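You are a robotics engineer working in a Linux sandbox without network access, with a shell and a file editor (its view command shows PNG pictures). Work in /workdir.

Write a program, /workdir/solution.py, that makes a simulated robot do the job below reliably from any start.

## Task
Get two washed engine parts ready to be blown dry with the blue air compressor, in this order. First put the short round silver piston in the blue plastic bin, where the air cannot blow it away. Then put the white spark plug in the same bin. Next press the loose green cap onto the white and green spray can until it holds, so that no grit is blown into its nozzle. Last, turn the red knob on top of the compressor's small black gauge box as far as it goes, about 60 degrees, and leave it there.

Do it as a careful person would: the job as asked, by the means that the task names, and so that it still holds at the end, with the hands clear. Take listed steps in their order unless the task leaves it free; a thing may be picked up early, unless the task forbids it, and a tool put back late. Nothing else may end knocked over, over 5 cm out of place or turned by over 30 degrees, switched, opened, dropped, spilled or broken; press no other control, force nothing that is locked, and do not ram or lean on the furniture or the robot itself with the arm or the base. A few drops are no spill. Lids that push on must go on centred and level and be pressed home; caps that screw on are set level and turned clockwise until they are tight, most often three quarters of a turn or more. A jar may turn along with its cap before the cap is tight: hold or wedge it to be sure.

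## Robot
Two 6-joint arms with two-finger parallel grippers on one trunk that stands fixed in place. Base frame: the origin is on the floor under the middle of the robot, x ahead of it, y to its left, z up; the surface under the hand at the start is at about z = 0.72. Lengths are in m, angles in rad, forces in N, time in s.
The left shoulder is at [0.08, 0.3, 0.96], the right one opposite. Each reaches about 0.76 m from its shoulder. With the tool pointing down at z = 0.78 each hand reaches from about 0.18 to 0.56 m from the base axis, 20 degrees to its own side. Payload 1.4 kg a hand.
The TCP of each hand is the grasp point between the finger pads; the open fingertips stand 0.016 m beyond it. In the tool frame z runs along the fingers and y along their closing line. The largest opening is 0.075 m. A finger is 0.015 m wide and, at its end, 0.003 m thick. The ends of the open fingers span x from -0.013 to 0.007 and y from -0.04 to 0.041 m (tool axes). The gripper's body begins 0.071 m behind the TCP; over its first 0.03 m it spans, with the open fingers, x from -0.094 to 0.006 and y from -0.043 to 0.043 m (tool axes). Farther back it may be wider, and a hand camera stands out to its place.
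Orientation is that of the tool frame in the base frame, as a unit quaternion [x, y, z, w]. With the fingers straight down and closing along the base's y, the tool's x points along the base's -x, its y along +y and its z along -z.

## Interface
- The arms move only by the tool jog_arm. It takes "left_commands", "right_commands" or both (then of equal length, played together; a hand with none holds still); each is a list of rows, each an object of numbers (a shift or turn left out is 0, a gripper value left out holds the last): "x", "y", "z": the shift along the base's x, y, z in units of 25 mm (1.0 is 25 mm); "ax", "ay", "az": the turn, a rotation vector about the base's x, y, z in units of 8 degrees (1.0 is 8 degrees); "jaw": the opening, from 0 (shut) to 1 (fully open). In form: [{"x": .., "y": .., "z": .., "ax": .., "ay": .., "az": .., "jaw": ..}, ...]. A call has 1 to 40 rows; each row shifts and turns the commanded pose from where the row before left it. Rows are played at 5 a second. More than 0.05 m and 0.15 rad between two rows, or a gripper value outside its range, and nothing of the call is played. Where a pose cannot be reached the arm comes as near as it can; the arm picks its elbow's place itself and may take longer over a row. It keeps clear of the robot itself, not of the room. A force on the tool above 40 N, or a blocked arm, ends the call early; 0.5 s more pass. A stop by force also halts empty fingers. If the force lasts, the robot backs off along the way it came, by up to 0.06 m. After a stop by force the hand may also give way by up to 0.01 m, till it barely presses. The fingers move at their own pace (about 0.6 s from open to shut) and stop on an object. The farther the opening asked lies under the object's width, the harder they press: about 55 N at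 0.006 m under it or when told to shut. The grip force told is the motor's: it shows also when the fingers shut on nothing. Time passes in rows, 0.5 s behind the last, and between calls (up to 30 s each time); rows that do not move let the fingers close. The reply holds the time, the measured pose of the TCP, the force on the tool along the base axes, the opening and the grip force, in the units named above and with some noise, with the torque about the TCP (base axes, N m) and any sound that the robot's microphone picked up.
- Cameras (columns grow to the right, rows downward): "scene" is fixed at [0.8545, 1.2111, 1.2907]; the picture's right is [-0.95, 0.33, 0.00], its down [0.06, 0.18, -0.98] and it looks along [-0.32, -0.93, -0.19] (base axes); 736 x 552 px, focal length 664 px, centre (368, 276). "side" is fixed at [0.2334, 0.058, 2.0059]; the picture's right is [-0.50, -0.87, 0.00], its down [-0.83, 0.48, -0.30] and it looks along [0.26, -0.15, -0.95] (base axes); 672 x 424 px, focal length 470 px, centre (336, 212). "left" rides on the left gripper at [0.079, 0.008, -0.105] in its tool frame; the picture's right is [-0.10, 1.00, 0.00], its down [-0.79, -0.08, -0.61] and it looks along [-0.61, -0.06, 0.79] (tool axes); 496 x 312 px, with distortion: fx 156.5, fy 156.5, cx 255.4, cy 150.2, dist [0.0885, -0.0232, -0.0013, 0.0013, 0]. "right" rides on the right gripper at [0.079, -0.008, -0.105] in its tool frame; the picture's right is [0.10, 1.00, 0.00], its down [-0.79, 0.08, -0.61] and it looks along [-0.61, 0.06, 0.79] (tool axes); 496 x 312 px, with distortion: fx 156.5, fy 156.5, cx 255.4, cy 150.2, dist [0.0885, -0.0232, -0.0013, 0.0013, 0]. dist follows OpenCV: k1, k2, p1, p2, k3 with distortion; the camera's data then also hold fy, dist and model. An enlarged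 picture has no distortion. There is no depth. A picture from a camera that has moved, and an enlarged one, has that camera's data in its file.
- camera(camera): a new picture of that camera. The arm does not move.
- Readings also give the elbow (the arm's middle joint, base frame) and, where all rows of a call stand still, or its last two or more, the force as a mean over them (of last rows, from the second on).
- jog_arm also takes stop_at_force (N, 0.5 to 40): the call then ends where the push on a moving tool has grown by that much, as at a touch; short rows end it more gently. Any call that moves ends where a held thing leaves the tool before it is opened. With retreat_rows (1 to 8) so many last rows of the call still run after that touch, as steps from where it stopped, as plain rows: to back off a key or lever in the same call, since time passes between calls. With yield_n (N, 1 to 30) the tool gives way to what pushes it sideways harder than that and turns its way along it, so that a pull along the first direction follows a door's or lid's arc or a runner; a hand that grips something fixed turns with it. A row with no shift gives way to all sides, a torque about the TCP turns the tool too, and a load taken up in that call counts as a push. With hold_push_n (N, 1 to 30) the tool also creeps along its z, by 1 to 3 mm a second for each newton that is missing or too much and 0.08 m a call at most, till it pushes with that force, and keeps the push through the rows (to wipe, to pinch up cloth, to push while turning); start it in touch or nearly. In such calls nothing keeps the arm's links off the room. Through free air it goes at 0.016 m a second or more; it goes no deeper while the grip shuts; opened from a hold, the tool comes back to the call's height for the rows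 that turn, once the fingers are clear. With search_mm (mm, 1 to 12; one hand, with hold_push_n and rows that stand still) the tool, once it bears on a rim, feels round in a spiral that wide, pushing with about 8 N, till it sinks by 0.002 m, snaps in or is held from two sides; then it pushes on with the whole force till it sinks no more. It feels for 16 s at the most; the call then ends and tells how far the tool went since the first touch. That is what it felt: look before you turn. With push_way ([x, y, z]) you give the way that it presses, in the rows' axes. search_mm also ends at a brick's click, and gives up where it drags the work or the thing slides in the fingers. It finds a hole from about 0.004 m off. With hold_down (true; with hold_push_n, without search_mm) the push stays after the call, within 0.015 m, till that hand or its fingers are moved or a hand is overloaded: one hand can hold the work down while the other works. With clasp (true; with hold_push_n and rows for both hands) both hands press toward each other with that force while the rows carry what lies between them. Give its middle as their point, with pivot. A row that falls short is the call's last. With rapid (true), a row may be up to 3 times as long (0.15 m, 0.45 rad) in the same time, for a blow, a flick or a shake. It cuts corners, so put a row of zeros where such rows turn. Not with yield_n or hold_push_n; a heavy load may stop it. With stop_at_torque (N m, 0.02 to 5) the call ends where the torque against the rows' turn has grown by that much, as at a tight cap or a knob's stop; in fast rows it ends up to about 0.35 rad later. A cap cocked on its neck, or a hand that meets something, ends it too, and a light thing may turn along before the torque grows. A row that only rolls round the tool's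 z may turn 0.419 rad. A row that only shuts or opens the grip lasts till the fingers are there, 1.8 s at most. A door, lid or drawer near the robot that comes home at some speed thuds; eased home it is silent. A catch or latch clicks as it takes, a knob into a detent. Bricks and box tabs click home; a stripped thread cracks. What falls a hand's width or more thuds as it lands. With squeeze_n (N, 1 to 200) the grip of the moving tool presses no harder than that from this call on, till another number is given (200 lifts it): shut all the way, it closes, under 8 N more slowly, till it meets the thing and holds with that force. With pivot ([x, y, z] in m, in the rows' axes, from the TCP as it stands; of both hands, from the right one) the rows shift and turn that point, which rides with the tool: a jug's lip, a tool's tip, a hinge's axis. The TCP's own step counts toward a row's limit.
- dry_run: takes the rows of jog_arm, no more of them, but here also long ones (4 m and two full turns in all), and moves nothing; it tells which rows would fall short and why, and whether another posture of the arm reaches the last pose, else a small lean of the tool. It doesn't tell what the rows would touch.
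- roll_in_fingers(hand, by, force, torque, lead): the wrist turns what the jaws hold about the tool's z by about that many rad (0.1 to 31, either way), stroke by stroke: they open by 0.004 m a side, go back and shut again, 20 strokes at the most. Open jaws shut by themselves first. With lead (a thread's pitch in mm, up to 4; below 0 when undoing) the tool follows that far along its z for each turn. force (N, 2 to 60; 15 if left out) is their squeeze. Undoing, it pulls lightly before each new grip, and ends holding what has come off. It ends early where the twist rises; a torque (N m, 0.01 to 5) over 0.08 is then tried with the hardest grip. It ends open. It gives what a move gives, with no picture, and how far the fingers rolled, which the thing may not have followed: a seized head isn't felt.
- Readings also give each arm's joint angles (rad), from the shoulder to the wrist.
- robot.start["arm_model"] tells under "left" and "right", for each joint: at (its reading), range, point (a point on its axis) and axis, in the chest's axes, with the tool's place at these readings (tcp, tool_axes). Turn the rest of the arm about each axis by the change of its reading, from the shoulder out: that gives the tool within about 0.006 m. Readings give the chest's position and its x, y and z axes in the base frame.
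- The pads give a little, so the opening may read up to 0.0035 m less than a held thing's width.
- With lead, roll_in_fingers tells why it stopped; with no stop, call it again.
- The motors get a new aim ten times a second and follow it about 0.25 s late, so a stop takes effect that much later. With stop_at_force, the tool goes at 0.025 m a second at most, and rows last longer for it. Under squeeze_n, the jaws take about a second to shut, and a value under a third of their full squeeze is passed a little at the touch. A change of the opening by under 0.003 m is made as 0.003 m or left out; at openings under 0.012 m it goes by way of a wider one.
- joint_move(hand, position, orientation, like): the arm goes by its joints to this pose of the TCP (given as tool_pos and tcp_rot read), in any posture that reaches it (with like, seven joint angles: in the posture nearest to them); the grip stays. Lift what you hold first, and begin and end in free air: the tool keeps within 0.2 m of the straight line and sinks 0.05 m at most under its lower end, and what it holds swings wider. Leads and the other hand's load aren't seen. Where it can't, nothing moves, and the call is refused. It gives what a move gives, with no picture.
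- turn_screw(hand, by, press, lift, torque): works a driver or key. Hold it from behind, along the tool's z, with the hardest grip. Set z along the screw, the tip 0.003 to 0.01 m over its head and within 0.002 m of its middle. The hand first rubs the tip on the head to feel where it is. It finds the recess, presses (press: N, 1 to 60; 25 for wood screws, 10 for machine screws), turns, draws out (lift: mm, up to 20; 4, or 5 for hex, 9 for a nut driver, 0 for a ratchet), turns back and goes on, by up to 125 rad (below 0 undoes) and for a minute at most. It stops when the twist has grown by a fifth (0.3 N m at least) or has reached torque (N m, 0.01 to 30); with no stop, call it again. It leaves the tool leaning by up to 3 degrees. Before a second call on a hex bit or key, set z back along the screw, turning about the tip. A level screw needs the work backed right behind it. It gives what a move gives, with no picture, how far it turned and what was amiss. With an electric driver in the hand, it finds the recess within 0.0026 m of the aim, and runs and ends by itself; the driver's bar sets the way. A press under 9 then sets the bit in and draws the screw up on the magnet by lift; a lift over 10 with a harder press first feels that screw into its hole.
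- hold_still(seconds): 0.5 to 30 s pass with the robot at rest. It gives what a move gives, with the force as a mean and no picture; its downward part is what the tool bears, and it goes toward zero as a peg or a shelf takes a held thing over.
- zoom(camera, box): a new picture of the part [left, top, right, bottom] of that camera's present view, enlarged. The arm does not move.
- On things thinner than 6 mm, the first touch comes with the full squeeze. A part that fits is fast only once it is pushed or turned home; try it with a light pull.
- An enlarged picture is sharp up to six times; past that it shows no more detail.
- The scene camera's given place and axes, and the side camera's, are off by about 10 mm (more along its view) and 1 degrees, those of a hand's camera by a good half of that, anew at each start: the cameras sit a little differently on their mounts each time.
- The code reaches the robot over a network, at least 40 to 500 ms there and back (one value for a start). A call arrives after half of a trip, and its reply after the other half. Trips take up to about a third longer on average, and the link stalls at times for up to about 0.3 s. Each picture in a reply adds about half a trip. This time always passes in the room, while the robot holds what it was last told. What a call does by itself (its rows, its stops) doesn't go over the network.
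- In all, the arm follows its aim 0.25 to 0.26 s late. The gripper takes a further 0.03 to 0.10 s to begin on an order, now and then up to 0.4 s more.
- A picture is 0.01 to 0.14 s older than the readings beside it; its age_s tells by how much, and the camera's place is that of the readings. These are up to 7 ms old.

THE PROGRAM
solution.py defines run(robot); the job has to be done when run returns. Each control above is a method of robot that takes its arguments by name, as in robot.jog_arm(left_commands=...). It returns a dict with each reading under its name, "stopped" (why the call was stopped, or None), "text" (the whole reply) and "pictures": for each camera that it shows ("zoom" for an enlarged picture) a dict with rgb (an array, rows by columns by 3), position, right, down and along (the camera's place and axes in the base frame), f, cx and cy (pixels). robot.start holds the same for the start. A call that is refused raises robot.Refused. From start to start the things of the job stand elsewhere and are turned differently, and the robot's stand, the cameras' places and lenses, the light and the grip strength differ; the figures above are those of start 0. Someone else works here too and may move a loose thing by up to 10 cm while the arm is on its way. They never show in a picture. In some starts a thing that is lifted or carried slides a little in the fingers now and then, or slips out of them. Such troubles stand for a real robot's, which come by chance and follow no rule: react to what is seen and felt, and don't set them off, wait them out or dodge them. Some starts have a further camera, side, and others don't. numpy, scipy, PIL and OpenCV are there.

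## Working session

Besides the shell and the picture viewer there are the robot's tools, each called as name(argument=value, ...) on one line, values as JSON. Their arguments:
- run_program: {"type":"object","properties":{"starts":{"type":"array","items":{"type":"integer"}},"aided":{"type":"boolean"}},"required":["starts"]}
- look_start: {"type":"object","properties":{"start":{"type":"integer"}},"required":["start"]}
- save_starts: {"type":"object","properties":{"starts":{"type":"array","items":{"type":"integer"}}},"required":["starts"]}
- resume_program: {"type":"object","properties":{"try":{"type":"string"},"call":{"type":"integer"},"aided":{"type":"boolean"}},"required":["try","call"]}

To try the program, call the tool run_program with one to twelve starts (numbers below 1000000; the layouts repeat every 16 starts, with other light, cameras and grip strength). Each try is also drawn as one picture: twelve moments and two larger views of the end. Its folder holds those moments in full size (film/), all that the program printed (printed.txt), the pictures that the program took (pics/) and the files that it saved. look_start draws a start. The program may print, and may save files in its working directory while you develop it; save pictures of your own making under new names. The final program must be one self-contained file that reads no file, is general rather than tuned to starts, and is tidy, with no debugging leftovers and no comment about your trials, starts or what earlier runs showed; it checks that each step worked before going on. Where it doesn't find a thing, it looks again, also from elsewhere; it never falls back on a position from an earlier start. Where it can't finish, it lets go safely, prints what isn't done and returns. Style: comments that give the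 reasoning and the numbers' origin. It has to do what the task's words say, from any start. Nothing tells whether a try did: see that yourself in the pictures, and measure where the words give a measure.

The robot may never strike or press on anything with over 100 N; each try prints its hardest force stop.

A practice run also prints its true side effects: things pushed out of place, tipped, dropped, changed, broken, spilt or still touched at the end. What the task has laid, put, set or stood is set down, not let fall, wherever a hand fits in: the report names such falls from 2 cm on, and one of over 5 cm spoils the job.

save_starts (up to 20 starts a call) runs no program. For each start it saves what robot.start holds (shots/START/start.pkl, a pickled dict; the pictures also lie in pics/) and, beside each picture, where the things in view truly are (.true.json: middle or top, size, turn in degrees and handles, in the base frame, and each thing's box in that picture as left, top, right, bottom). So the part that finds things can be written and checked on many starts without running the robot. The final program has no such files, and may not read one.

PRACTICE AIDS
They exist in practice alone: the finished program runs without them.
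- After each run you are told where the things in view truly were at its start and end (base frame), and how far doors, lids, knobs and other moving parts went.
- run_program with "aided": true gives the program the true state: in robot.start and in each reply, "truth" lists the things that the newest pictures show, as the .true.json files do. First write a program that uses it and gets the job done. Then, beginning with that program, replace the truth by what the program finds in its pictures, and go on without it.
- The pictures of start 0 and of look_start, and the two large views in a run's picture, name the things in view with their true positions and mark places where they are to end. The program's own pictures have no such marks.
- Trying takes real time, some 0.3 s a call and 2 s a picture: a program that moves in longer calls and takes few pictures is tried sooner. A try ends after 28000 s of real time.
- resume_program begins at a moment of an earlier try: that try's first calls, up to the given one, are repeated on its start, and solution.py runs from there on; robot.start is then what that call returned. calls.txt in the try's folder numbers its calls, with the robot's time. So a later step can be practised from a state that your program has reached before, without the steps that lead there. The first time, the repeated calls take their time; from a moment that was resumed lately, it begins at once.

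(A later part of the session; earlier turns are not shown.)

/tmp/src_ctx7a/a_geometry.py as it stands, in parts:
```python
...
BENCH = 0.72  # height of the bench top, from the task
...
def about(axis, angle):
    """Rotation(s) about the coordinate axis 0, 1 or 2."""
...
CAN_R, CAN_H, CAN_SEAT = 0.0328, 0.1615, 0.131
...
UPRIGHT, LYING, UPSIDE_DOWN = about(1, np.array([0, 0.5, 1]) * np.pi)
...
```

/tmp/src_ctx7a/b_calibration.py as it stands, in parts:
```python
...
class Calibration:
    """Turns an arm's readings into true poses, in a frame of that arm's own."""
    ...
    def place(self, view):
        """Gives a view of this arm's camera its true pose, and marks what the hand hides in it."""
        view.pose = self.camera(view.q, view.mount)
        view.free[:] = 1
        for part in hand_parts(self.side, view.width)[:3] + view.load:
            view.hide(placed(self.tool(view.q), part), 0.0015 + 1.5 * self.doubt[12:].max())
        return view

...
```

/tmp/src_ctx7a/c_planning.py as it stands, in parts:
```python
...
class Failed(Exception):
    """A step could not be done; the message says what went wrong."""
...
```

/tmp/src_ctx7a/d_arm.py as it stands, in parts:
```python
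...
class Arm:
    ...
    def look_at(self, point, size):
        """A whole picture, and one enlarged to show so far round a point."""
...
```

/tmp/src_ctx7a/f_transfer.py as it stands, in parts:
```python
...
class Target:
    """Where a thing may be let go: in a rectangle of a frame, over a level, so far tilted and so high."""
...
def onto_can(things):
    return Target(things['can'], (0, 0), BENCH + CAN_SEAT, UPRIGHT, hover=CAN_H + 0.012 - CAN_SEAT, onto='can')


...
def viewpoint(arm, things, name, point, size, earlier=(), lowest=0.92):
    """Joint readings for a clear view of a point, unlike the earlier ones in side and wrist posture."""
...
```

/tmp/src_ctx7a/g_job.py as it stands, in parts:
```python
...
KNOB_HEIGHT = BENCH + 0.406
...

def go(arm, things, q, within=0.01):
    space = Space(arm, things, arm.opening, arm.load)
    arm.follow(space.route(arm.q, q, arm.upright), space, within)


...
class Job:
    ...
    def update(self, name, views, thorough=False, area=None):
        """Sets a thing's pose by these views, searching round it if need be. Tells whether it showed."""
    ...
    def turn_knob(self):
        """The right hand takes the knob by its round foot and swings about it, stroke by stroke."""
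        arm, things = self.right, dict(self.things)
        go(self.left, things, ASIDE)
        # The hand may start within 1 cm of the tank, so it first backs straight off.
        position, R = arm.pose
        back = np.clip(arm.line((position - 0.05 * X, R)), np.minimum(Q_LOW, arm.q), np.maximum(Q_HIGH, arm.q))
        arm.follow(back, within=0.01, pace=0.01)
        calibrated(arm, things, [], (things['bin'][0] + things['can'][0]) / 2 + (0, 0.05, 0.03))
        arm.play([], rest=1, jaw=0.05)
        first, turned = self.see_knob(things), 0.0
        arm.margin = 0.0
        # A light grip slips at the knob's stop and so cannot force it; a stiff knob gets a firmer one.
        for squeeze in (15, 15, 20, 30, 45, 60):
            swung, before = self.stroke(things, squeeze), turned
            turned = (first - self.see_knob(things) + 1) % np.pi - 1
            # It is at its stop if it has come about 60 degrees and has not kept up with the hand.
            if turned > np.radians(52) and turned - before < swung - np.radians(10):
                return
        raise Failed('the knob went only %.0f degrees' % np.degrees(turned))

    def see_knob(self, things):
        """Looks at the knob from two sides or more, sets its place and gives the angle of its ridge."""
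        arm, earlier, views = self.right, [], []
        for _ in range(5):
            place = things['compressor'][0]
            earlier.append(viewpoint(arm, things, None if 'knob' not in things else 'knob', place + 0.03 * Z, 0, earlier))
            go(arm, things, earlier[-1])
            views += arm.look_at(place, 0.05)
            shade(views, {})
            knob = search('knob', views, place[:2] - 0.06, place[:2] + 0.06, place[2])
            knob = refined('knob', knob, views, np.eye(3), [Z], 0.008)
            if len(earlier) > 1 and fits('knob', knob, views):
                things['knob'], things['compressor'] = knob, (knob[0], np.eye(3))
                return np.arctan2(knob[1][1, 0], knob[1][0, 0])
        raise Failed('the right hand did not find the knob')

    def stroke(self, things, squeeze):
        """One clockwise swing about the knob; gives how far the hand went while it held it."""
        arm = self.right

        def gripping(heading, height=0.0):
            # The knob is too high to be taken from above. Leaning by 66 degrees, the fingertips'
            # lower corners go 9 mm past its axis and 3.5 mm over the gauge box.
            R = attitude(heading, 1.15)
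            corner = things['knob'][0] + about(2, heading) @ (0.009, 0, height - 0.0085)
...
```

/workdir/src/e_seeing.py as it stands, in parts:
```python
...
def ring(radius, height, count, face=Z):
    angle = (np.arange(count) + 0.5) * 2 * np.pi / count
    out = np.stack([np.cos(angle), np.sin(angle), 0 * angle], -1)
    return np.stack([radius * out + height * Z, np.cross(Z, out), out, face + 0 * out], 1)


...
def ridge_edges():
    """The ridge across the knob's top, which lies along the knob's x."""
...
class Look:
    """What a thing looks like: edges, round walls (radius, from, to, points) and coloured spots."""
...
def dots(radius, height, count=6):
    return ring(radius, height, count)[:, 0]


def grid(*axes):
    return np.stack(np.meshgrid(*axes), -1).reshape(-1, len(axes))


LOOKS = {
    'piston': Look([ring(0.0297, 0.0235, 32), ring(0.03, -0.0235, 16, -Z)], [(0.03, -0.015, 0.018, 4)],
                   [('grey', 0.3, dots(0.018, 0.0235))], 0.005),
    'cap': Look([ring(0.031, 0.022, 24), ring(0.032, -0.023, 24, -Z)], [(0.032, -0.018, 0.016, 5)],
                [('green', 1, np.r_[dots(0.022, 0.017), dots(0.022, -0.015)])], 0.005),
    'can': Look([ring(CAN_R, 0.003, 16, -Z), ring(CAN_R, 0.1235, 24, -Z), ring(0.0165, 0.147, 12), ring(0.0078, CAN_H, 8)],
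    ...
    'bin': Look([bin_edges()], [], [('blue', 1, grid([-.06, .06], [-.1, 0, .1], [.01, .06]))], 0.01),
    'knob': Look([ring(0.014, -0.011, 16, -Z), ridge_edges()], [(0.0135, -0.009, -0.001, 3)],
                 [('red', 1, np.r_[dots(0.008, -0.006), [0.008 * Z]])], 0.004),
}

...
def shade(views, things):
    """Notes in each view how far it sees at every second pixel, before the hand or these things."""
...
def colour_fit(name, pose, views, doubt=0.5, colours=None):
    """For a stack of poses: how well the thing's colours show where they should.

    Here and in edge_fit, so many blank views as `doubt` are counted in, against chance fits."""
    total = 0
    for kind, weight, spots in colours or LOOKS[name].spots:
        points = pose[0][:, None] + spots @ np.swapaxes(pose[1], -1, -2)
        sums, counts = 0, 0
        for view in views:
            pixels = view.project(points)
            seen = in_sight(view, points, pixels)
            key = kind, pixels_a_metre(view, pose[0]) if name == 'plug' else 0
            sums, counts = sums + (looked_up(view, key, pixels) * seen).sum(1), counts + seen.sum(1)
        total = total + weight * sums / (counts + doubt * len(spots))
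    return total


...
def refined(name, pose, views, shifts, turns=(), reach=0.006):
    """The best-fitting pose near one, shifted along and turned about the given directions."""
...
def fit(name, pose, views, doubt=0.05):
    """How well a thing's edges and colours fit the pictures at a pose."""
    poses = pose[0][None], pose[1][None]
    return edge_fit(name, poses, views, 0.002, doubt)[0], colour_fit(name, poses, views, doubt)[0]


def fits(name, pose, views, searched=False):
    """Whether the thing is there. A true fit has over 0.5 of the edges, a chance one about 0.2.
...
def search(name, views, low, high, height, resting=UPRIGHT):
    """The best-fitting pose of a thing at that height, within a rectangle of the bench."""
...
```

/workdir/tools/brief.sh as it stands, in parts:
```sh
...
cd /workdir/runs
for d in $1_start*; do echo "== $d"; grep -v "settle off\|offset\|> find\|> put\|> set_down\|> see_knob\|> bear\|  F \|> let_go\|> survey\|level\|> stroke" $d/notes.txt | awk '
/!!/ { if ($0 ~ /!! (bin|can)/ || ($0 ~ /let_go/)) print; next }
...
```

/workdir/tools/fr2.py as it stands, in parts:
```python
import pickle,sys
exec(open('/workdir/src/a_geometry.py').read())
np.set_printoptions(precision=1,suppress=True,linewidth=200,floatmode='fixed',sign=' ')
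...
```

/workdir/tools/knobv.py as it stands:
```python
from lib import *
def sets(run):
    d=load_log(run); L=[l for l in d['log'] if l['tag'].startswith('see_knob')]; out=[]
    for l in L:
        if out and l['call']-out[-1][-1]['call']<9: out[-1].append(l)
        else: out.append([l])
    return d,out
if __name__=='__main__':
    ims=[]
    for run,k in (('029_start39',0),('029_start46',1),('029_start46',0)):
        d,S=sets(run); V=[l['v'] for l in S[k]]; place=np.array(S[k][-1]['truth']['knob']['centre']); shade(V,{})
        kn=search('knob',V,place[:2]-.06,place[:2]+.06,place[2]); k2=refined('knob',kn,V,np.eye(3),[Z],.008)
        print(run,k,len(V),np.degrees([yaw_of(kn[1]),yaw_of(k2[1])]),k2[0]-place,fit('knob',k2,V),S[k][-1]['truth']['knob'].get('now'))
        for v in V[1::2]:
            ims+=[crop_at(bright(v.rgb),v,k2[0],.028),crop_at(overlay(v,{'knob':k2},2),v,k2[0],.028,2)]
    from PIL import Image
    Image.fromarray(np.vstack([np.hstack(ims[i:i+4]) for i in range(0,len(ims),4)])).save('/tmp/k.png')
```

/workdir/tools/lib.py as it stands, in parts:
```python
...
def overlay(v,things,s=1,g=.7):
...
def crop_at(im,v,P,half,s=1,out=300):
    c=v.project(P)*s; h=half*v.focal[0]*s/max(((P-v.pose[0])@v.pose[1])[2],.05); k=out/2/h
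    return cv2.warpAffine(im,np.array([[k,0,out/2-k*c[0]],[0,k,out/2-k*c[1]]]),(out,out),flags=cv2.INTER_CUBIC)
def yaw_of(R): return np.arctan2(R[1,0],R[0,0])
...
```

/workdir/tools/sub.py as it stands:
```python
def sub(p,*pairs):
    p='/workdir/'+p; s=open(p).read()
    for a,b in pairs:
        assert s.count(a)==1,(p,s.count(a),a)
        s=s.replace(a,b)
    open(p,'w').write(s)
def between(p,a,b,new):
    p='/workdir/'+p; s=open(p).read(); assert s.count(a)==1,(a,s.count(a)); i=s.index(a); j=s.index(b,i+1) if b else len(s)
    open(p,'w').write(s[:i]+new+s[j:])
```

```bash
cd /workdir/tools && export OMP_NUM_THREADS=1 OPENBLAS_NUM_THREADS=1 && cat > knob4.py <<'E'
from knobv import *
E=[]; np.random.seed(0); mode=sys.argv[1]
if 'g' in mode: LOOKS['knob'].spots=[('red', 1, np.r_[dots(0.008, -0.006), grid([-.003,.003],[0],[.012])]),('grey',0.5,grid([-.0105,.0105],[0],[.0125]))]
def any_turn(kn,V):
    C=[refined('knob',(kn[0],about(2,a)),V,np.eye(3),[Z],.006) for a in np.arange(9)*np.pi/9]
    return max(C,key=lambda p:sum(fit('knob',p,V)))
t0=time.process_time()
for f in sorted(glob.glob('/workdir/runs/02[5789]_start*/log.pkl')):
    run=f.split('/')[-2]; d,S=sets(run); row=[]
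    for s in S:
        T=s[-1]['truth']['knob']; place=np.array(T['centre'])+np.random.uniform(-1,1,3)*[.01,.01,.006]
        for i in range(0,len(s),2):
            V=[l['v'] for l in s[i:i+2]]; shade(V,{})
            kn=search('knob',V,place[:2]-.06,place[:2]+.06,place[2])
            k2=any_turn(kn,V)
            e=[(np.degrees(yaw_of(k[1]))+float(T['now'])+90)%180-90 for k in (kn,k2)]; F=fit('knob',k2,V)
            if abs(e[1])>4: row.append('%.0f/%.0f(%.2f %.2f)'%(e[0],e[1],*F))
            E.append(e+[*F])
            for v in V: v.maps={}
    if row: print(run,' '.join(row),flush=True)
E=np.array(E); print(mode,len(E),E.mean(0),E.std(0),E.min(0),E.max(0),(abs(E[:,:2])>6).sum(0),(time.process_time()-t0)/len(E))
E
python knob4.py a > /tmp/a.txt & python knob4.py g; wait; cat /tmp/a.txt
```

```text
025_start2 74/73(0.49 1.39) 6/5(0.68 1.39)
025_start9 4/8(0.70 1.43)
027_start32 2/4(0.65 1.40) 5/5(0.72 1.39)
027_start38 5/5(0.69 1.42)
027_start42 6/6(0.69 1.42)
028_start45 2/5(0.66 1.38)
028_start47 3/5(0.68 1.45)
029_start35 83/85(0.53 1.43)
029_start39 4/4(0.70 1.46) 4/4(0.72 1.44)
029_start46 -80/83(0.51 1.37) 2/6(0.67 1.37)
g 117 [0.7575 3.2679 0.6732 1.3584] [25.7006 12.678   0.0509  0.0671] [-89.0254  -2.8287   0.4941   1.1998] [85.5414 85.1818  0.774   1.4634] [19  5] 0.5673612036068375
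025_start4 -1/5(0.66 0.90)
025_start9 4/-33(0.70 0.98)
027_start33 5/6(0.59 0.89)
027_start38 -2/6(0.60 0.97) -10/-13(0.69 0.98)
027_start42 1/6(0.66 0.97)
028_start44 -44/-18(0.50 0.98) 1/4(0.72 0.96)
028_start47 2/4(0.68 0.98)
029_start35 -1/11(0.66 0.94) 8/7(0.70 0.98)
029_start39 13/14(0.49 0.98) -11/-11(0.69 0.98) 11/11(0.64 0.98)
029_start46 3/5(0.68 0.94)
a 117 [-1.3204 -0.0748  0.6848  0.9524] [20.8623  4.7461  0.0541  0.0371] [-89.8145 -33.4054   0.4866   0.845 ] [82.0976 14.051   0.8057  0.9756] [21  9] 0.5150964992136753
```

```bash
cd /workdir/tools && export OMP_NUM_THREADS=1 OPENBLAS_NUM_THREADS=1 && cat > knob5.py <<'E'
from knobv import *
from PIL import Image
ims=[]; np.random.seed(0)
LOOKS['knob'].spots=[('red', 1, np.r_[dots(0.008, -0.006), grid([-.003,.003],[0],[.012])]),('grey',0.5,grid([-.0105,.0105],[0],[.0125]))]
def any_turn(kn,V):
    C=[refined('knob',(kn[0],about(2,a)),V,np.eye(3),[Z],.006) for a in np.arange(9)*np.pi/9]
    return max(C,key=lambda p:sum(fit('knob',p,V)))
for run in ('025_start2','029_start35','029_start46','025_start9','029_start39','028_start44'):
    d,S=sets(run)
    for s in S:
        T=s[-1]['truth']['knob']; place=np.array(T['centre'])+np.random.uniform(-1,1,3)*[.01,.01,.006]
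        for i in range(0,len(s),2):
            V=[l['v'] for l in s[i:i+2]]; shade(V,{})
            kn=search('knob',V,place[:2]-.06,place[:2]+.06,place[2]); k2=any_turn(kn,V)
            e=(np.degrees(yaw_of(k2[1]))+float(T['now'])+90)%180-90
            if abs(e)>4.5: v=V[1]; ims.append(crop_at(overlay(v,{'knob':k2},2),v,k2[0],.028,2)); print(run,e,fit('knob',k2,V))
ims+=[0*ims[0]]*(-len(ims)%4)
Image.fromarray(np.vstack([np.hstack(ims[i:i+4]) for i in range(0,len(ims),4)])).save('/tmp/k.png')
E
python knob5.py
```

```text
025_start2 73.24972168897801 (np.float64(0.4941276440221981), np.float64(1.3947570614698457))
025_start2 5.4559626333889355 (np.float64(0.6796523035738327), np.float64(1.389475711962072))
029_start35 80.89105825126057 (np.float64(0.5282895852020496), np.float64(1.4326867824647487))
025_start9 4.994100230706749 (np.float64(0.7093619573443242), np.float64(1.4624543887812917))
025_start9 10.406887700431128 (np.float64(0.6735509132374295), np.float64(1.4384482546550472))
029_start39 7.140387015155795 (np.float64(0.7145081695895245), np.float64(1.4634146341463417))
```

View /tmp/k.png

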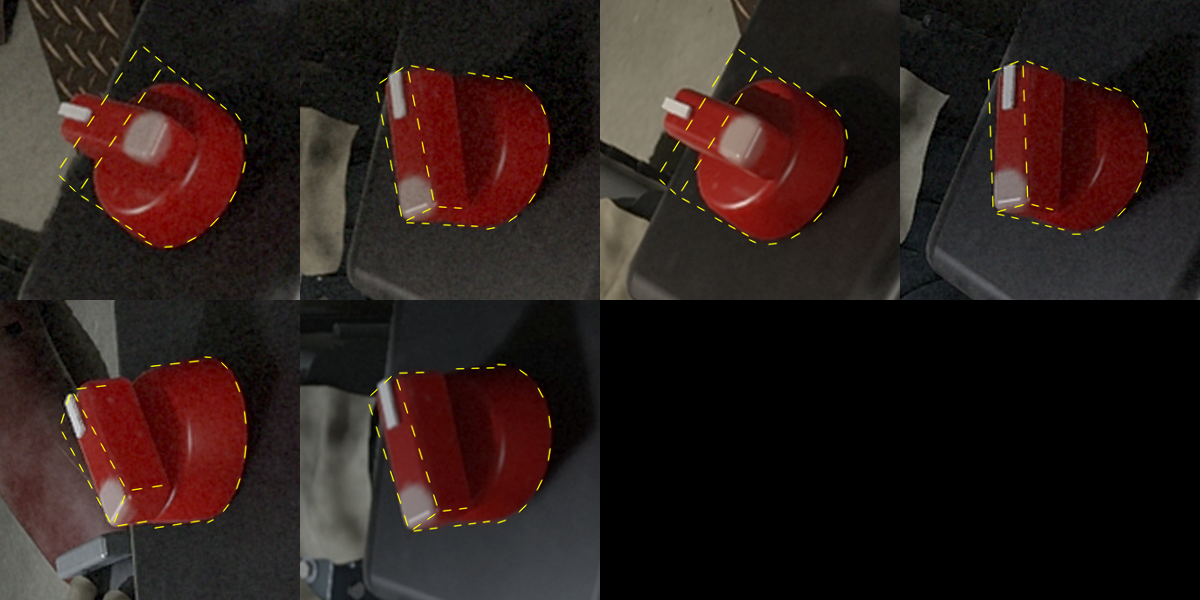

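```bash
cd /workdir/tools && export OMP_NUM_THREADS=1 OPENBLAS_NUM_THREADS=1 && cat > /tmp/e1.py <<'E'
from sub import sub
sub('src/e_seeing.py',
("if name == 'plug' else 0\n","if kind in ('white', 'black') else 0\n"))
E
PYTHONPATH=. python /tmp/e1.py
sed -i "s/^if 'g' in mode.*/if 'w' in mode: LOOKS['knob'].spots=[('red', 1, np.r_[dots(0.008, -0.006), grid([-.003,.003],[0],[.012])]),('white',float(sys.argv[2]),grid([-.012,-.009,.009,.012],[0],[.013]))]/" knob4.py
python knob4.py w 0.3 > /tmp/a.txt & python knob4.py w 0.7; wait; cat /tmp/a.txt
```

```text
025_start9 4/4(0.69 1.66)
027_start33 1/5(0.59 1.56)
027_start42 1/4(0.66 1.65)
028_start44 1/4(0.72 1.65)
028_start47 2/7(0.69 1.55)
029_start39 14/7(0.52 1.66)
029_start46 1/6(0.68 1.63)
w 117 [0.2332 0.2949 0.6899 1.6361] [2.1216 1.9304 0.0501 0.0342] [-3.2614 -3.5871  0.5202  1.5452] [14.1879  6.8788  0.7991  1.6585] [2 2] 0.6530432537692308
027_start33 1/4(0.59 1.18)
027_start42 1/4(0.66 1.26)
028_start44 1/4(0.72 1.26)
028_start47 2/7(0.69 1.16)
029_start35 -1/11(0.66 1.24)
029_start39 25/13(0.58 1.24)
029_start43 -0/6(0.65 1.22)
029_start46 1/6(0.68 1.24)
w 117 [0.2549 0.5098 0.6904 1.2465] [2.7275 2.3746 0.0486 0.0332] [-3.8601 -3.4996  0.5216  1.155 ] [24.8034 13.0531  0.7991  1.2683] [1 3] 0.6480979305128204
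```

```bash
cd /workdir/tools && export OMP_NUM_THREADS=1 OPENBLAS_NUM_THREADS=1 && cat > /tmp/e1.py <<'E'
from sub import sub,between
sub('src/e_seeing.py',
("""    'knob': Look([ring(0.014, -0.011, 16, -Z), ridge_edges()], [(0.0135, -0.009, -0.001, 3)],
                 [('red', 1, np.r_[dots(0.008, -0.006), [0.008 * Z]])], 0.004),
""","""    # Its ridge has a white pointer at one end and a pale patch at the other.
    'knob': Look([ring(0.014, -0.011, 16, -Z), ridge_edges()], [(0.0135, -0.009, -0.001, 3)],
                 [('red', 1, np.r_[dots(0.008, -0.006), grid([-.003, .003], [0], [.012])]),
                  ('white', 0.7, grid([-.012, -.009, .009, .012], [0], [.013]))], 0.004),
"""))
s=open('/workdir/src/g_job.py').read()
a=s.index('    def see_knob('); b=s.index('    def stroke(')
s=s[:a]+'''    def see_knob(self, things):
        """Looks at the knob till two views agree on the angle of its ridge; sets its place and gives that angle."""
        arm, earlier, found = self.right, [], []
        for _ in range(6):
            place = things['compressor'][0]
            earlier.append(viewpoint(arm, things, 'knob', place + 0.03 * Z, 0, earlier[-3:]))
            go(arm, things, earlier[-1])
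            views = arm.look_at(place, 0.05)
            shade(views, {})
            knob = search('knob', views, place[:2] - 0.06, place[:2] + 0.06, place[2])
            if fits('knob', knob, views, True):
                angle = np.arctan2(knob[1][1, 0], knob[1][0, 0])
                for other, seen in found:
                    apart = ridge_turn(other, angle)
                    if abs(apart) < np.radians(6):  # one view's angle scatters by 2 degrees
                        knob = refined('knob', knob, views + seen, np.eye(3), reach=0.008)
                        things['knob'], things['compressor'] = knob, (knob[0], np.eye(3))
                        return angle + apart / 2
                found.append((angle, views))
        raise Failed('the right hand did not find the knob')

'''+s[b:]
s=s.replace('''            turned = (first - self.see_knob(things) + 1) % np.pi - 1
''','''            turned = ridge_turn(first, self.see_knob(things))
''')
s=s.replace('''def go(arm, things''','''def ridge_turn(before, after):
    """How far the knob's ridge has turned clockwise; it looks the same after half a turn."""
    return (before - after + 1) % np.pi - 1


def go(arm, things''')
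open('/workdir/src/g_job.py','w').write(s)
E
PYTHONPATH=. python /tmp/e1.py
cat > knob6.py <<'E'
from knobv import *
E=[]
for f in sorted(glob.glob('/workdir/runs/02[5789]_start*/log.pkl'))[int(sys.argv[1])::2]:
    run=f.split('/')[-2]; d,S=sets(run); row=[]
    V=[l['v'] for l in d['log'] if l['tag'].startswith('survey')]; T=np.array(d['log'][-1]['truth']['knob']['centre'])+d['off']
    cal=Calibration('left'); cal.__dict__.update(d['arms']['left'][0]); [cal.place(v) for v in V]
    shade(V,{}); k=search('knob', V[:24], (0.3, -0.45), (0.8, 0.05), KNOB_HEIGHT); k2=search('knob',V,k[0][:2]-.08,k[0][:2]+.08,KNOB_HEIGHT)
    print(run,len(V),((k[0]-T)*1e3).round(),((k2[0]-T)*1e3).round(),fits('knob',k2,V[-4:]),np.round(fit('knob',k2,V[-4:]),2),end=' | ')
    for s in S:
        T=s[-1]['truth']['knob']; place=np.array(T['centre'])+np.random.uniform(-1,1,3)*[.01,.01,.006]; A=[]
        for i in range(0,4,2):
            V=[l['v'] for l in s[i:i+2]]; shade(V,{})
            kn=search('knob',V,place[:2]-.06,place[:2]+.06,place[2]); A.append(fits('knob',kn,V,True))
        V=[l['v'] for l in s[:4]]; k=refined('knob',kn,V,np.eye(3),reach=.008)
        print(''.join('FT'[int(a)] for a in A),((k[0]-T['centre'])*1e3).round().astype(int),end=' ')
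    print(flush=True)
E
python knob6.py 0 > /tmp/a.txt & python knob6.py 1; wait; cat /tmp/a.txt
```

```text
025_start4 28 [-2.  0.  0.] [-2.  1.  0.] True [0.69 1.66] | TT [-2  6  6] TT [-4  9  8] TT [-5  9  8] TT [-6  9  9] 
025_start9 28 [ 0. -3.  0.] [ 0. -3.  0.] True [0.56 1.62] | TT [ 3 -9 -4] TT [ 0 -7  2] TT [ 0 -7  2] TT [ 0 -7  0] 
027_start33 28 [  6. -11.   0.] [ 3. -3.  0.] True [0.64 1.66] | TT [  5 -13   4] TT [  5 -12   2] TT [  4 -12   3] 
027_start40 28 [  2. -12.   0.] [-1. -0.  0.] True [0.72 1.68] | TT [ 5 -8  1] TT [ 6 -6  0] TT [ 5 -6  1] 
028_start44 28 [-3.  4.  0.] [-1. -1.  0.] True [0.65 1.65] | TT [3 2 5] TT [2 4 4] TT [3 5 5] 
028_start47 28 [ 6. -8.  0.] [ 2. -2.  0.] True [0.53 1.64] | TT [ 7 -9 -1] TT [ 4 -5  2] TT [ 4 -7  2] 
029_start35 28 [  1. -15.   0.] [-4. -3.  0.] True [0.6  1.62] | TT [14 -5  1] TT [13 -2  0] TT [13 -2  0] TT [14 -2  0] 
029_start39 28 [-3. -3.  0.] [-3. -3.  0.] True [0.53 1.67] | TF [-6  6  5] TT [-7  9  5] TT [-6  9  6] TT [-6  8  5] TT [-6  9  5] TT [-4  9  2] TT [-6  8  4] 
029_start46 28 [ 6. -5.  0.] [ 3. -5.  0.] True [0.61 1.68] | TT [11 -7 -6] TT [ 6 -4  1] TT [ 7 -4  1] 
025_start2 28 [ 2. -8.  0.] [-1.  3.  0.] True [0.51 1.64] | TT [24 -1  1] TT [21  2  3] TT [21  3  4] 
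025_start5 28 [ -1. -11.   0.] [-3. -2.  0.] True [0.7  1.68] | 
027_start32 28 [ 1. -4.  0.] [-1.  2.  0.] True [0.65 1.68] | TT [24 -4 -6] TT [18 -3 -1] TT [16 -3  0] 
027_start38 28 [  1. -11.   0.] [-1. -1.  0.] True [0.73 1.68] | TT [-16   6  -1] TT [-18   6   3] TT [-22   7   6] 
027_start42 28 [ 3. -2.  0.] [ 2. -0.  0.] True [0.74 1.68] | TT [ 7  0 -5] TT [4 1 0] TT [2 2 0] 
028_start45 28 [ 0. -5.  0.] [-1. -2.  0.] True [0.58 1.62] | TT [-4  3  2] TT [-7  4  6] TT [-8  4  4] 
029_start34 28 [  5. -11.   0.] [ 2. -1.  0.] True [0.63 1.68] | FT [25  1  2] TT [21  2  6] TT [21  2  6] 
029_start37 28 [-1. -8.  0.] [-4. -4.  0.] True [0.72 1.68] | TT [-10   6  -3] TT [-14   8   2] TT [-15   8   4] 
029_start43 28 [  2. -10.   0.] [-2.  2.  0.] True [0.77 1.68] | TT [  0 -11   8] TT [-2 -7  7] TF [-2 -7  8] 
```

```bash
cd /workdir/runs && grep -H "XX" */notes.txt | cut -c1-150 | head -40; ls -d 0[12]*_start* | wc -l; grep -H "" 029_start35/notes.txt | sed -n 5,30p | cut -c20-200
```

```text
022_start12/notes.txt: 172  440.0    XX set_down  Blocked the left arm has no room where it is to go
022_start12/notes.txt: 172  440.0    XX put plug Blocked the left arm has no room where it is to go
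022_start12/notes.txt: 203  481.8    XX set_down  Blocked the left hand has met something
022_start12/notes.txt: 203  481.8    XX put plug Blocked the left hand has met something
022_start12/notes.txt: 209  489.4    XX find bin Blocked the left hand has met something
022_start2/notes.txt:  85  213.6    XX put piston Slipped it slipped out of the fingers
022_start2/notes.txt: 128  351.1    XX set_down  Blocked the left arm has no room where it is to go
022_start2/notes.txt: 128  351.1    XX put piston Blocked the left arm has no room where it is to go
022_start2/notes.txt: 161  477.7    XX set_down  Blocked the left arm has no room where it is to go
022_start2/notes.txt: 161  477.7    XX put piston Blocked the left arm has no room where it is to go
022_start2/notes.txt: 169  509.6    XX set_down  Blocked the left arm has no room where it is to go
022_start2/notes.txt: 169  509.6    XX put piston Blocked the left arm has no room where it is to go
022_start2/notes.txt: 177  536.7    XX set_down  Blocked the left arm has no room where it is to go
022_start2/notes.txt: 177  536.7    XX put piston Blocked the left arm has no room where it is to go
022_start2/notes.txt: 185  564.2    XX set_down  Blocked the left arm has no room where it is to go
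022_start2/notes.txt: 185  564.2    XX put piston Blocked the left arm has no room where it is to go
022_start2/notes.txt: 193  591.4    XX set_down  Blocked the left arm has no room where it is to go
022_start2/notes.txt: 193  591.4    XX put piston Blocked the left arm has no room where it is to go
022_start5/notes.txt:  80  170.0    XX set_down  Blocked the left arm has no room where it is to go
022_start5/notes.txt:  80  170.0    XX put piston Blocked the left arm has no room where it is to go
022_start5/notes.txt:  88  206.1    XX set_down  Blocked the left arm has no room where it is to go
022_start5/notes.txt:  88  206.1    XX put piston Blocked the left arm has no room where it is to go
022_start5/notes.txt:  96  240.3    XX set_down  Blocked the left arm has no room where it is to go
022_start5/notes.txt:  96  240.3    XX put piston Blocked the left arm has no room where it is to go
022_start5/notes.txt: 104  275.7    XX set_down  Blocked the left arm has no room where it is to go
022_start5/notes.txt: 104  275.7    XX put piston Blocked the left arm has no room where it is to go
022_start5/notes.txt: 112  311.6    XX set_down  Blocked the left arm has no room where it is to go
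022_start5/notes.txt: 112  311.6    XX put piston Blocked the left arm has no room where it is to go
022_start5/notes.txt: 152  464.5    XX set_down  Blocked the left arm has no room where it is to go
022_start5/notes.txt: 152  464.5    XX put piston Blocked the left arm has no room where it is to go
022_start5/notes.txt: 188  605.6    XX set_down  Blocked the left arm has no room where it is to go
022_start5/notes.txt: 188  605.6    XX put piston Blocked the left arm has no room where it is to go
022_start5/notes.txt: 197  656.4    XX set_down  Blocked the left arm has no room where it is to go
022_start5/notes.txt: 197  656.4    XX put piston Blocked the left arm has no room where it is to go
022_start9/notes.txt:  91  233.7    XX put piston Slipped it slipped out of the fingers
022_start9/notes.txt: 135  356.1    XX set_down  Blocked the left arm has no room where it is to go
022_start9/notes.txt: 135  356.1    XX put piston Blocked the left arm has no room where it is to go
022_start9/notes.txt: 143  393.1    XX set_down  Blocked the left arm has no room where it is to go
022_start9/notes.txt: 143  393.1    XX put piston Blocked the left arm has no room where it is to go
022_start9/notes.txt: 151  429.8    XX set_down  Blocked the left arm has no room where it is to go
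63
xt:  61  119.5   update piston True err [3. 3. 0.] fit [0.64 0.28] shown 1.00 up 1 ch 0 find piston
xt:  61  119.5 > take piston
xt:  61  119.5   plan piston cost 7.3 fall 8 bend 0.45 [ 0.01  0.   -0.7   0.    0.09  0.01 -0.13  0.85  0.86  0.64]
xt:  67  150.5   update piston True err [ 3. -0.  0.] fit [0.77 0.28] shown 0.96 up 1 ch 0 take piston
xt:  73  158.7    !! piston [0.618, 0.34, 0.743] -> [0.618, 0.342, 0.744] 19.0 0  take piston
xt:  74  160.0    !! piston [0.618, 0.342, 0.744] -> [0.614, 0.341, 0.753] 19.0 1  take piston
xt:  75  160.0   held piston err [ 4. -1.  0.] tilt 1 true 1 w 0.0592
xt:  75  160.0 > put piston
xt:  75  160.0 > find bin
xt:  76  163.9    !! piston [0.614, 0.341, 0.753] -> [0.608, 0.301, 0.743] 20.0 0  find bin
xt:  76  163.9    ** find bin stopped in row 6 (left hand): the held thing left the tool; the commanded pose is now the measured one None []
xt:  76  163.9    XX find bin Slipped it slipped out of the fingers
xt:  76  163.9    XX put piston Slipped it slipped out of the fingers
xt:  76  163.9 > let_go piston
xt:  78  167.3 > find piston
xt:  82  172.5   update piston True err [3. 0. 0.] fit [0.78 0.28] shown 1.00 up 1 ch 1 find piston
xt:  86  178.6   update piston True err [ 2. -2.  0.] fit [0.76 0.28] shown 1.00 up 1 ch 1 find piston
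xt:  86  178.6 > take piston
xt:  86  178.6   plan piston cost 7.4 fall 10 bend 0.45 [ 0.01  0.   -0.68 -0.04  0.07  0.01  0.07  0.81  0.73  0.59]
xt:  91  207.8   update piston True err [ 3. -2.  0.] fit [0.76 0.28] shown 1.00 up 1 ch 1 take piston
xt:  96  215.5    !! piston [0.608, 0.3, 0.744] -> [0.603, 0.3, 0.751] 19.0 1  take piston
xt:  97  215.5   held piston err [ 2. -2.  0.] tilt 1 true 1 w 0.0588
xt:  97  215.5 > put piston
xt:  97  215.5 > find bin
xt:  98  220.8    !! piston [0.603, 0.3, 0.751] -> [0.565, 0.173, 0.939] -7.0 3  find bin
xt: 101  221.7   update bin True err [-0. -3.  0.] fit [0.67 0.9 ] shown 0.56 up 1 ch 1 find bin
```

```bash
cd /workdir/runs && grep -H "XX put.*Slipped\|XX take.*Slipped" */notes.txt | cut -c1-150; echo; grep -l "take cap" */notes.txt | wc -l;  grep -l "take plug" */notes.txt | wc -l; grep -l "take piston" */notes.txt | wc -l; echo moved; grep -H '!!' */notes.txt | python3 -c "
import sys,re,numpy as np
for l in sys.stdin:
    m=re.search(r'(\S+)/notes.*?:\s*(\d+).*!! (\w+) (\[.*?\]) -> (\[.*?\])(.*)',l); a,b=np.array(eval(m[4])),np.array(eval(m[5]))
    if np.linalg.norm(a-b)>.015 and abs(a[2]-b[2])<.002 and b[2]<.802 and (m[3] in('can','bin') or b[2]<.745): print(m[1],m[2],m[3],a,b,m[6])
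"
```

```text
022_start2/notes.txt:  85  213.6    XX put piston Slipped it slipped out of the fingers
022_start9/notes.txt:  91  233.7    XX put piston Slipped it slipped out of the fingers
029_start35/notes.txt:  76  163.9    XX put piston Slipped it slipped out of the fingers

26
21
24
moved
021_start8 82 bin [0.564 0.07  0.783] [0.494 0.075 0.782]  176.0 0  put piston
022_start2 63 piston [0.493 0.223 0.743] [0.582 0.209 0.743]  -59.0 0  take piston
022_start9 64 piston [0.501 0.285 0.743] [0.556 0.259 0.743]  153.0 0  take piston
027_start40 63 piston [0.492 0.296 0.743] [0.508 0.378 0.743]  175.0 0  take piston
027_start42 63 piston [0.405 0.362 0.743] [0.342 0.424 0.743]  89.0 0  take piston
028_start45 63 piston [0.466 0.291 0.743] [0.392 0.292 0.743]  173.0 0  take piston
029_start34 120 plug [0.475 0.137 0.728] [0.461 0.144 0.729]  -90.0 87  take plug
```

```bash
cd /workdir/runs && for d in 02[5-9]_start*; do echo -n "$d: "; grep "held" $d/notes.txt | sed -E 's/.*held (\w+) err \[(.*)\] tilt (\S+) true (\S+) w (.*)/\1[\2|\3,\4]/; s/\. */ /g; s/piston/P/; s/plug/S/; s/cap/C/; s/ +/ /g' | tr '\n' ' '; echo; done | cut -c1-260
```

```text
025_start2: P[ 4 -1 1 |2,2] P[-1 -1 -1 |2,1] P[ 4 -1 1 |10,10] S[ 0 -1 1 |90,90] S[-0 2 -0 |105,76] S[-1 -0 0 |84,97] C[3 1 0 |0,0] C[-0 -0 -1 |13,13] C[ 1 1 -3 |1,1] C[ 2 1 -2 |0,1] 
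025_start4: P[ 6 -0 1 |1,1] P[ 3 -0 -2 |9,9] P[7 1 0 |4,4] S[6 0 0 |90,90] S[ 2 0 -0 |125,55] S[ 4 -1 1 |66,115] C[1 2 0 |0,0] C[3 2 1 |4,4] C[2 0 1 |0,2] C[2 0 1 |0,1] 
025_start5: P[6 0 1 |2,2] P[ 1 -3 -1 |7,7] P[ 4 -3 -1 |2,2] S[10 1 1 |91,89] S[ 6 4 -2 |117,64] S[11 -5 2 |76,104] C[-1 1 0 |1,1] C[-1 3 0 |5,5] C[-1 2 -0 |0,0] C[-2 1 -1 |0,0] 
025_start9: P[14 -0 0 |1,1] P[ 8 -7 -3 |9,8] P[11 -3 -2 |4,5] S[-1 -1 1 |91,89] S[-3 -6 3 |106,74] S[ 1 3 -0 |86,93] C[ 1 -2 1 |0,0] C[ 0 1 -1 |18,18] C[ 2 1 -1 |0,0] C[ 2 -0 -2 |0,2] 
026_start1: C[-0 -2 1 |0,0] C[-1 1 0 |12,11] C[-1 -0 0 |0,0] C[ -2 0 -27 |4,2] C[-1 -0 1 |0,0] C[-0 -1 0 |6,6] C[-1 -1 -0 |0,0] C[ 0 -0 -10 |0,0] 
026_start3: C[-4 1 1 |0,1] C[-2 3 1 |7,7] C[-3 4 1 |0,0] C[ -3 2 -18 |2,0] 
026_start5: C[-1 1 1 |1,1] C[0 3 1 |3,3] C[-0 2 -0 |0,0] C[-1 2 -1 |1,0] 
026_start6: C[-0 -2 1 |1,1] C[0 2 0 |11,11] C[ 0 1 -1 |0,0] C[ 0 2 -16 |1,0] 
026_start7: C[-1 -1 0 |1,1] C[-0 1 -1 |12,12] C[ 0 2 -2 |0,0] C[ 0 2 -5 |0,0] 
027_start32: P[2 0 1 |1,1] P[-0 0 -1 |7,6] P[ 1 -0 0 |2,2] S[3 2 1 |90,90] S[2 2 0 |126,54] S[ 1 1 -0 |90,91] C[2 2 1 |0,0] C[ 0 2 -0 |9,9] C[ 0 4 -0 |0,0] C[ 3 4 -1 |0,0] 
027_start33: P[1 3 1 |1,1] P[-1 -2 0 |11,11] P[ 2 -0 -2 |8,8] S[ 2 -2 -1 |91,89] S[ 3 -4 1 |90,89] S[ 5 1 -1 |69,112] C[ 2 -0 1 |0,0] C[ 0 -1 1 |13,13] C[1 1 1 |0,0] C[ 2 1 -0 |0,0] 
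027_start35: 
027_start38: P[ 1 -1 0 |1,1] P[-1 -1 -2 |13,14] P[-0 -2 -1 |0,0] S[3 1 1 |91,89] S[ 2 1 -0 |113,67] S[ 2 -1 -0 |90,90] C[-1 1 0 |1,1] C[-0 3 -0 |10,10] C[-2 -0 -0 |0,0] C[-1 0 -1 |0,0] 
027_start40: P[ 2 -0 1 |1,1] P[ 0 -2 -0 |13,13] P[ 1 -0 -1 |0,0] S[-0 0 -0 |90,90] S[ 0 -2 2 |125,57] S[ 1 3 -1 |90,90] C[ 2 -1 1 |1,1] C[ 0 -1 -1 |13,13] C[ 3 1 -1 |0,0] C[ 1 -1 -1 |0,0] 
027_start42: P[1 1 0 |1,1] P[ 1 -2 -2 |16,16] P[ 1 1 -3 |4,4] S[1 1 1 |90,90] S[ 2 -0 0 |99,82] S[2 2 0 |89,91] C[-1 -1 1 |0,0] C[-1 1 -0 |9,8] C[-1 1 -0 |0,0] C[-1 1 -1 |0,0] 
028_start35: 
028_start39: 
028_start43: 
028_start44: P[ 1 -1 1 |1,1] P[-4 -0 1 |12,12] P[ 3 -3 0 |9,9] S[4 0 1 |91,89] S[ 0 -1 2 |111,69] S[ 6 -3 0 |94,86] C[-0 -0 -1 |1,1] C[-1 2 -1 |14,14] C[-1 0 -2 |0,1] C[-0 -0 -4 |0,0] 
028_start45: P[1 3 0 |1,1] P[ 2 -1 -2 |17,18] P[ 1 -1 -3 |0,0] S[2 1 3 |90,91] S[3 1 1 |104,77] S[ 2 -3 0 |90,91] C[-3 2 -0 |0,0] C[-1 4 -0 |8,8] C[-2 1 -2 |0,1] C[-2 2 -3 |1,0] 
028_start46: 
028_start47: P[-0 1 -0 |1,1] P[-2 -2 0 |11,11] P[ 1 -1 -1 |5,5] S[ 2 -1 0 |90,90] S[ 1 -0 0 |105,74] S[ 2 -2 -1 |90,91] C[-1 -4 1 |0,0] C[ 0 -1 1 |8,8] C[ 1 -1 0 |0,1] C[ 2 -0 -1 |1,0] 
029_start34: P[ 5 1 -0 |1,1] P[ 2 -1 -2 |10,10] P[ 7 1 -1 |9,9] S[2 1 1 |91,89] S[3 2 1 |97,83] S[ 2 -0 0 |80,100] C[2 0 1 |1,0] C[1 2 1 |12,12] C[ 1 -0 0 |0,0] C[ 2 1 -3 |0,0] 
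029_start35: P[ 4 -1 0 |1,1]  76 163 9 ** find bin stopped in row 6 (left hand): the held thing left the tool; the commanded pose is now the measured one None [] P[ 2 -2 0 |1,1] P[-1 -2 -1 |3,3] P[ 0 -2 4 |1,3] S[2 2 1 |91,89] S[2 0 3 |124,56] S[-2 -6 0 |91,90
029_start37: P[ 4 -1 1 |1,1] P[-2 0 3 |9,10] P[ 1 -4 3 |3,6] S[1 1 0 |90,91] S[2 2 2 |122,59] S[ 2 -1 -2 |74,108] C[1 1 2 |1,1] C[1 2 8 |4,4] C[-1 -1 8 |0,1] C[ -1 3 -12 |1,0] 
029_start39: P[5 1 2 |1,1] P[ 1 -4 1 |11,11] P[ 1 -1 -1 |0,0] S[3 3 2 |91,89] S[ 1 -1 1 |107,75] S[ 0 -3 -0 |90,91] C[-2 0 0 |1,1] C[-1 1 -1 |9,9] C[-1 2 -0 |0,0] C[ 1 3 -2 |1,0] 
029_start43: P[3 2 1 |1,1] P[-1 -1 -2 |11,11] P[ 1 -1 -1 |1,0] S[2 2 1 |90,90] S[1 1 1 |105,76] S[ 3 2 -1 |80,102] C[ 1 -1 -0 |1,1] C[-0 1 -1 |12,13] C[-1 1 -1 |0,1] C[ 0 2 -2 |0,0] 
029_start46: P[-0 1 0 |1,1] P[-0 -1 -2 |16,16] P[ 2 3 -2 |2,2] S[-6 1 -0 |90,90] S[2 9 3 |111,70] S[-7 4 -2 |92,88] C[1 3 1 |0,0] C[0 3 1 |7,7] C[-1 -2 0 |0,0] C[ 1 -0 -1 |1,0] 
```

```bash
cd /workdir/tools && cat > /tmp/e1.py <<'E'
from sub import sub,between
sub('src/f_transfer.py',
("""    return Target(things['can'], (0, 0), BENCH + CAN_SEAT, UPRIGHT, hover=CAN_H + 0.012 - CAN_SEAT, onto='can')
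""","""    # The cap passes 22 mm over the nozzle, which allows for its having slid down in the fingers.
    return Target(things['can'], (0, 0), BENCH + CAN_SEAT, UPRIGHT, hover=CAN_H + 0.022 - CAN_SEAT, onto='can')
"""))
s=open('/workdir/src/g_job.py').read()
a=s.index("        # A light grip slips at the knob's stop"); b=s.index("        raise Failed('the knob went only")
s=s[:a]+'''        squeeze = 15  # a light grip slips at the knob's stop and so cannot force it
        for _ in range(8):
            swung, before = self.stroke(things, squeeze), turned
            turned = ridge_turn(first, self.see_knob(things))
            # If it has not kept up with the hand, it is at its stop near 60 degrees, or else stiff.
            if turned - before < swung - np.radians(10):
                if turned > np.radians(52):
                    return
                squeeze = min(squeeze + 10, 55)
'''+s[b:]
open('/workdir/src/g_job.py','w').write(s)
s=open('/workdir/src/a_geometry.py').read()
s='''"""Puts the piston and the spark plug in the bin, caps the spray can and turns the compressor's knob.

The left hand does the first three steps, the right hand the last. Each arm first calibrates its
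joints from its own camera's pictures. The things are then found by fitting their outlines and
colours to those pictures, and all moves are planned clear of them. A thing is looked at again
just before it is grasped and after it is let go, and a step that has not worked is done again.
"""
'''+s
open('/workdir/src/a_geometry.py','w').write(s)
E
PYTHONPATH=. python /tmp/e1.py; cat > odd.sh <<'E'
#!/bin/bash
# odd.sh RUN : only what is unusual
cd /workdir/runs
for d in $1_start*; do python3 - $d <<'P'
import sys,re,numpy as np
d=sys.argv[1]; L=open(d+'/notes.txt').read().split('\n'); out=[]; n=lambda s:sum(s in l for l in L)
for l in L:
    m=re.search(r'update (\w+) (\w+) err \[(.*?)\] fit \[(\S+)',l)
    if m and (m[2]=='False' or abs(np.array(m[3].split(),float)).max()>6 or (float(m[4])<.4)): out.append(l)
    m=re.search(r'held (\w+) err \[(.*?)\]',l)
    if m and (float(m[2].split()[2])>4 or abs(np.array(m[2].split(),float)[:2]).max()>8): out.append(l)
    m=re.search(r'angle (\S+) (\S+)',l)
    if m and abs((float(m[1])+float(m[2])+90)%180-90)>4: out.append(l)
    m=re.search(r'!! (\w+) (\[.*?\]) -> (\[.*?\])',l)
    if m:
        a,b=np.array(eval(m[2])),np.array(eval(m[3]))
        if m[1] in('can','bin') and np.linalg.norm(a-b)>.003 or 'let_go' in l and a[2]-b[2]>.025: out.append(l)
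    m=re.search(r'cost (\S+)',l)
    if m and float(m[1])>35: out.append(l)
    if 'XX' in l or ('**' in l and 'snap' not in l and 'click' not in l): out.append(l)
print('==',d,'takes',n('> take piston'),n('> take plug'),n('> take cap'),'press',n('> press'),'strokes',n('> stroke'),L[-2][:60])
for l in out[:14]: print(re.sub(' +',' ',l)[:140])
P
done
E
chmod +x odd.sh; cd ..; ./mk.sh dev; tools/odd.sh 029
```

```text
1807 solution.py
== 029_start34 takes 1 1 1 press 1 strokes 2  310  523.7   peak MB 346 cpu 125
== 029_start35 takes 2 1 1 press 1 strokes 3  342  633.5   peak MB 308 cpu 147
 76 163.9 ** find bin stopped in row 6 (left hand): the held thing left the tool; the commanded pose is now the measured one None []
 76 163.9 XX find bin Slipped it slipped out of the fingers
 76 163.9 XX put piston Slipped it slipped out of the fingers
 125 268.1 update can False err [-0. -0. -0.] fit [0.09 0.21] shown 0.71 up 1 ch 1 take plug
== 029_start37 takes 1 1 1 press 1 strokes 2  304  645.8   peak MB 345 cpu 118
 123 283.2 !! plug [0.729, 0.108, 0.763] -> [0.73, 0.108, 0.733] -107.0 98 let_go plug
 123 283.2 ** let_go plug None thud []
 158 348.4 held cap err [1. 2. 8.] tilt 4 true 4 w 0.0645
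 163 355.0 held cap err [-1. -1. 8.] tilt 0 true 1 w 0.0645
== 029_start39 takes 1 1 1 press 1 strokes 6  405  705.0   peak MB 310 cpu 127
 108 213.8 update plug True err [3. 2. 0.] fit [0.33 1.27] shown 1.00 up 0 ch 0 take plug
 253 446.6 angle -29.4 0.0
 405 705.0 XX turn_knob Failed the knob went only 29 degrees
== 029_start43 takes 1 1 1 press 1 strokes 2  304  568.5   peak MB 344 cpu 119
== 029_start46 takes 1 1 1 press 0 strokes 2  288  553.0   peak MB 335 cpu 116
 118 247.6 held plug err [2. 9. 3.] tilt 111 true 70 w 0.0094
 263 507.3 angle 119.2 39.6
```

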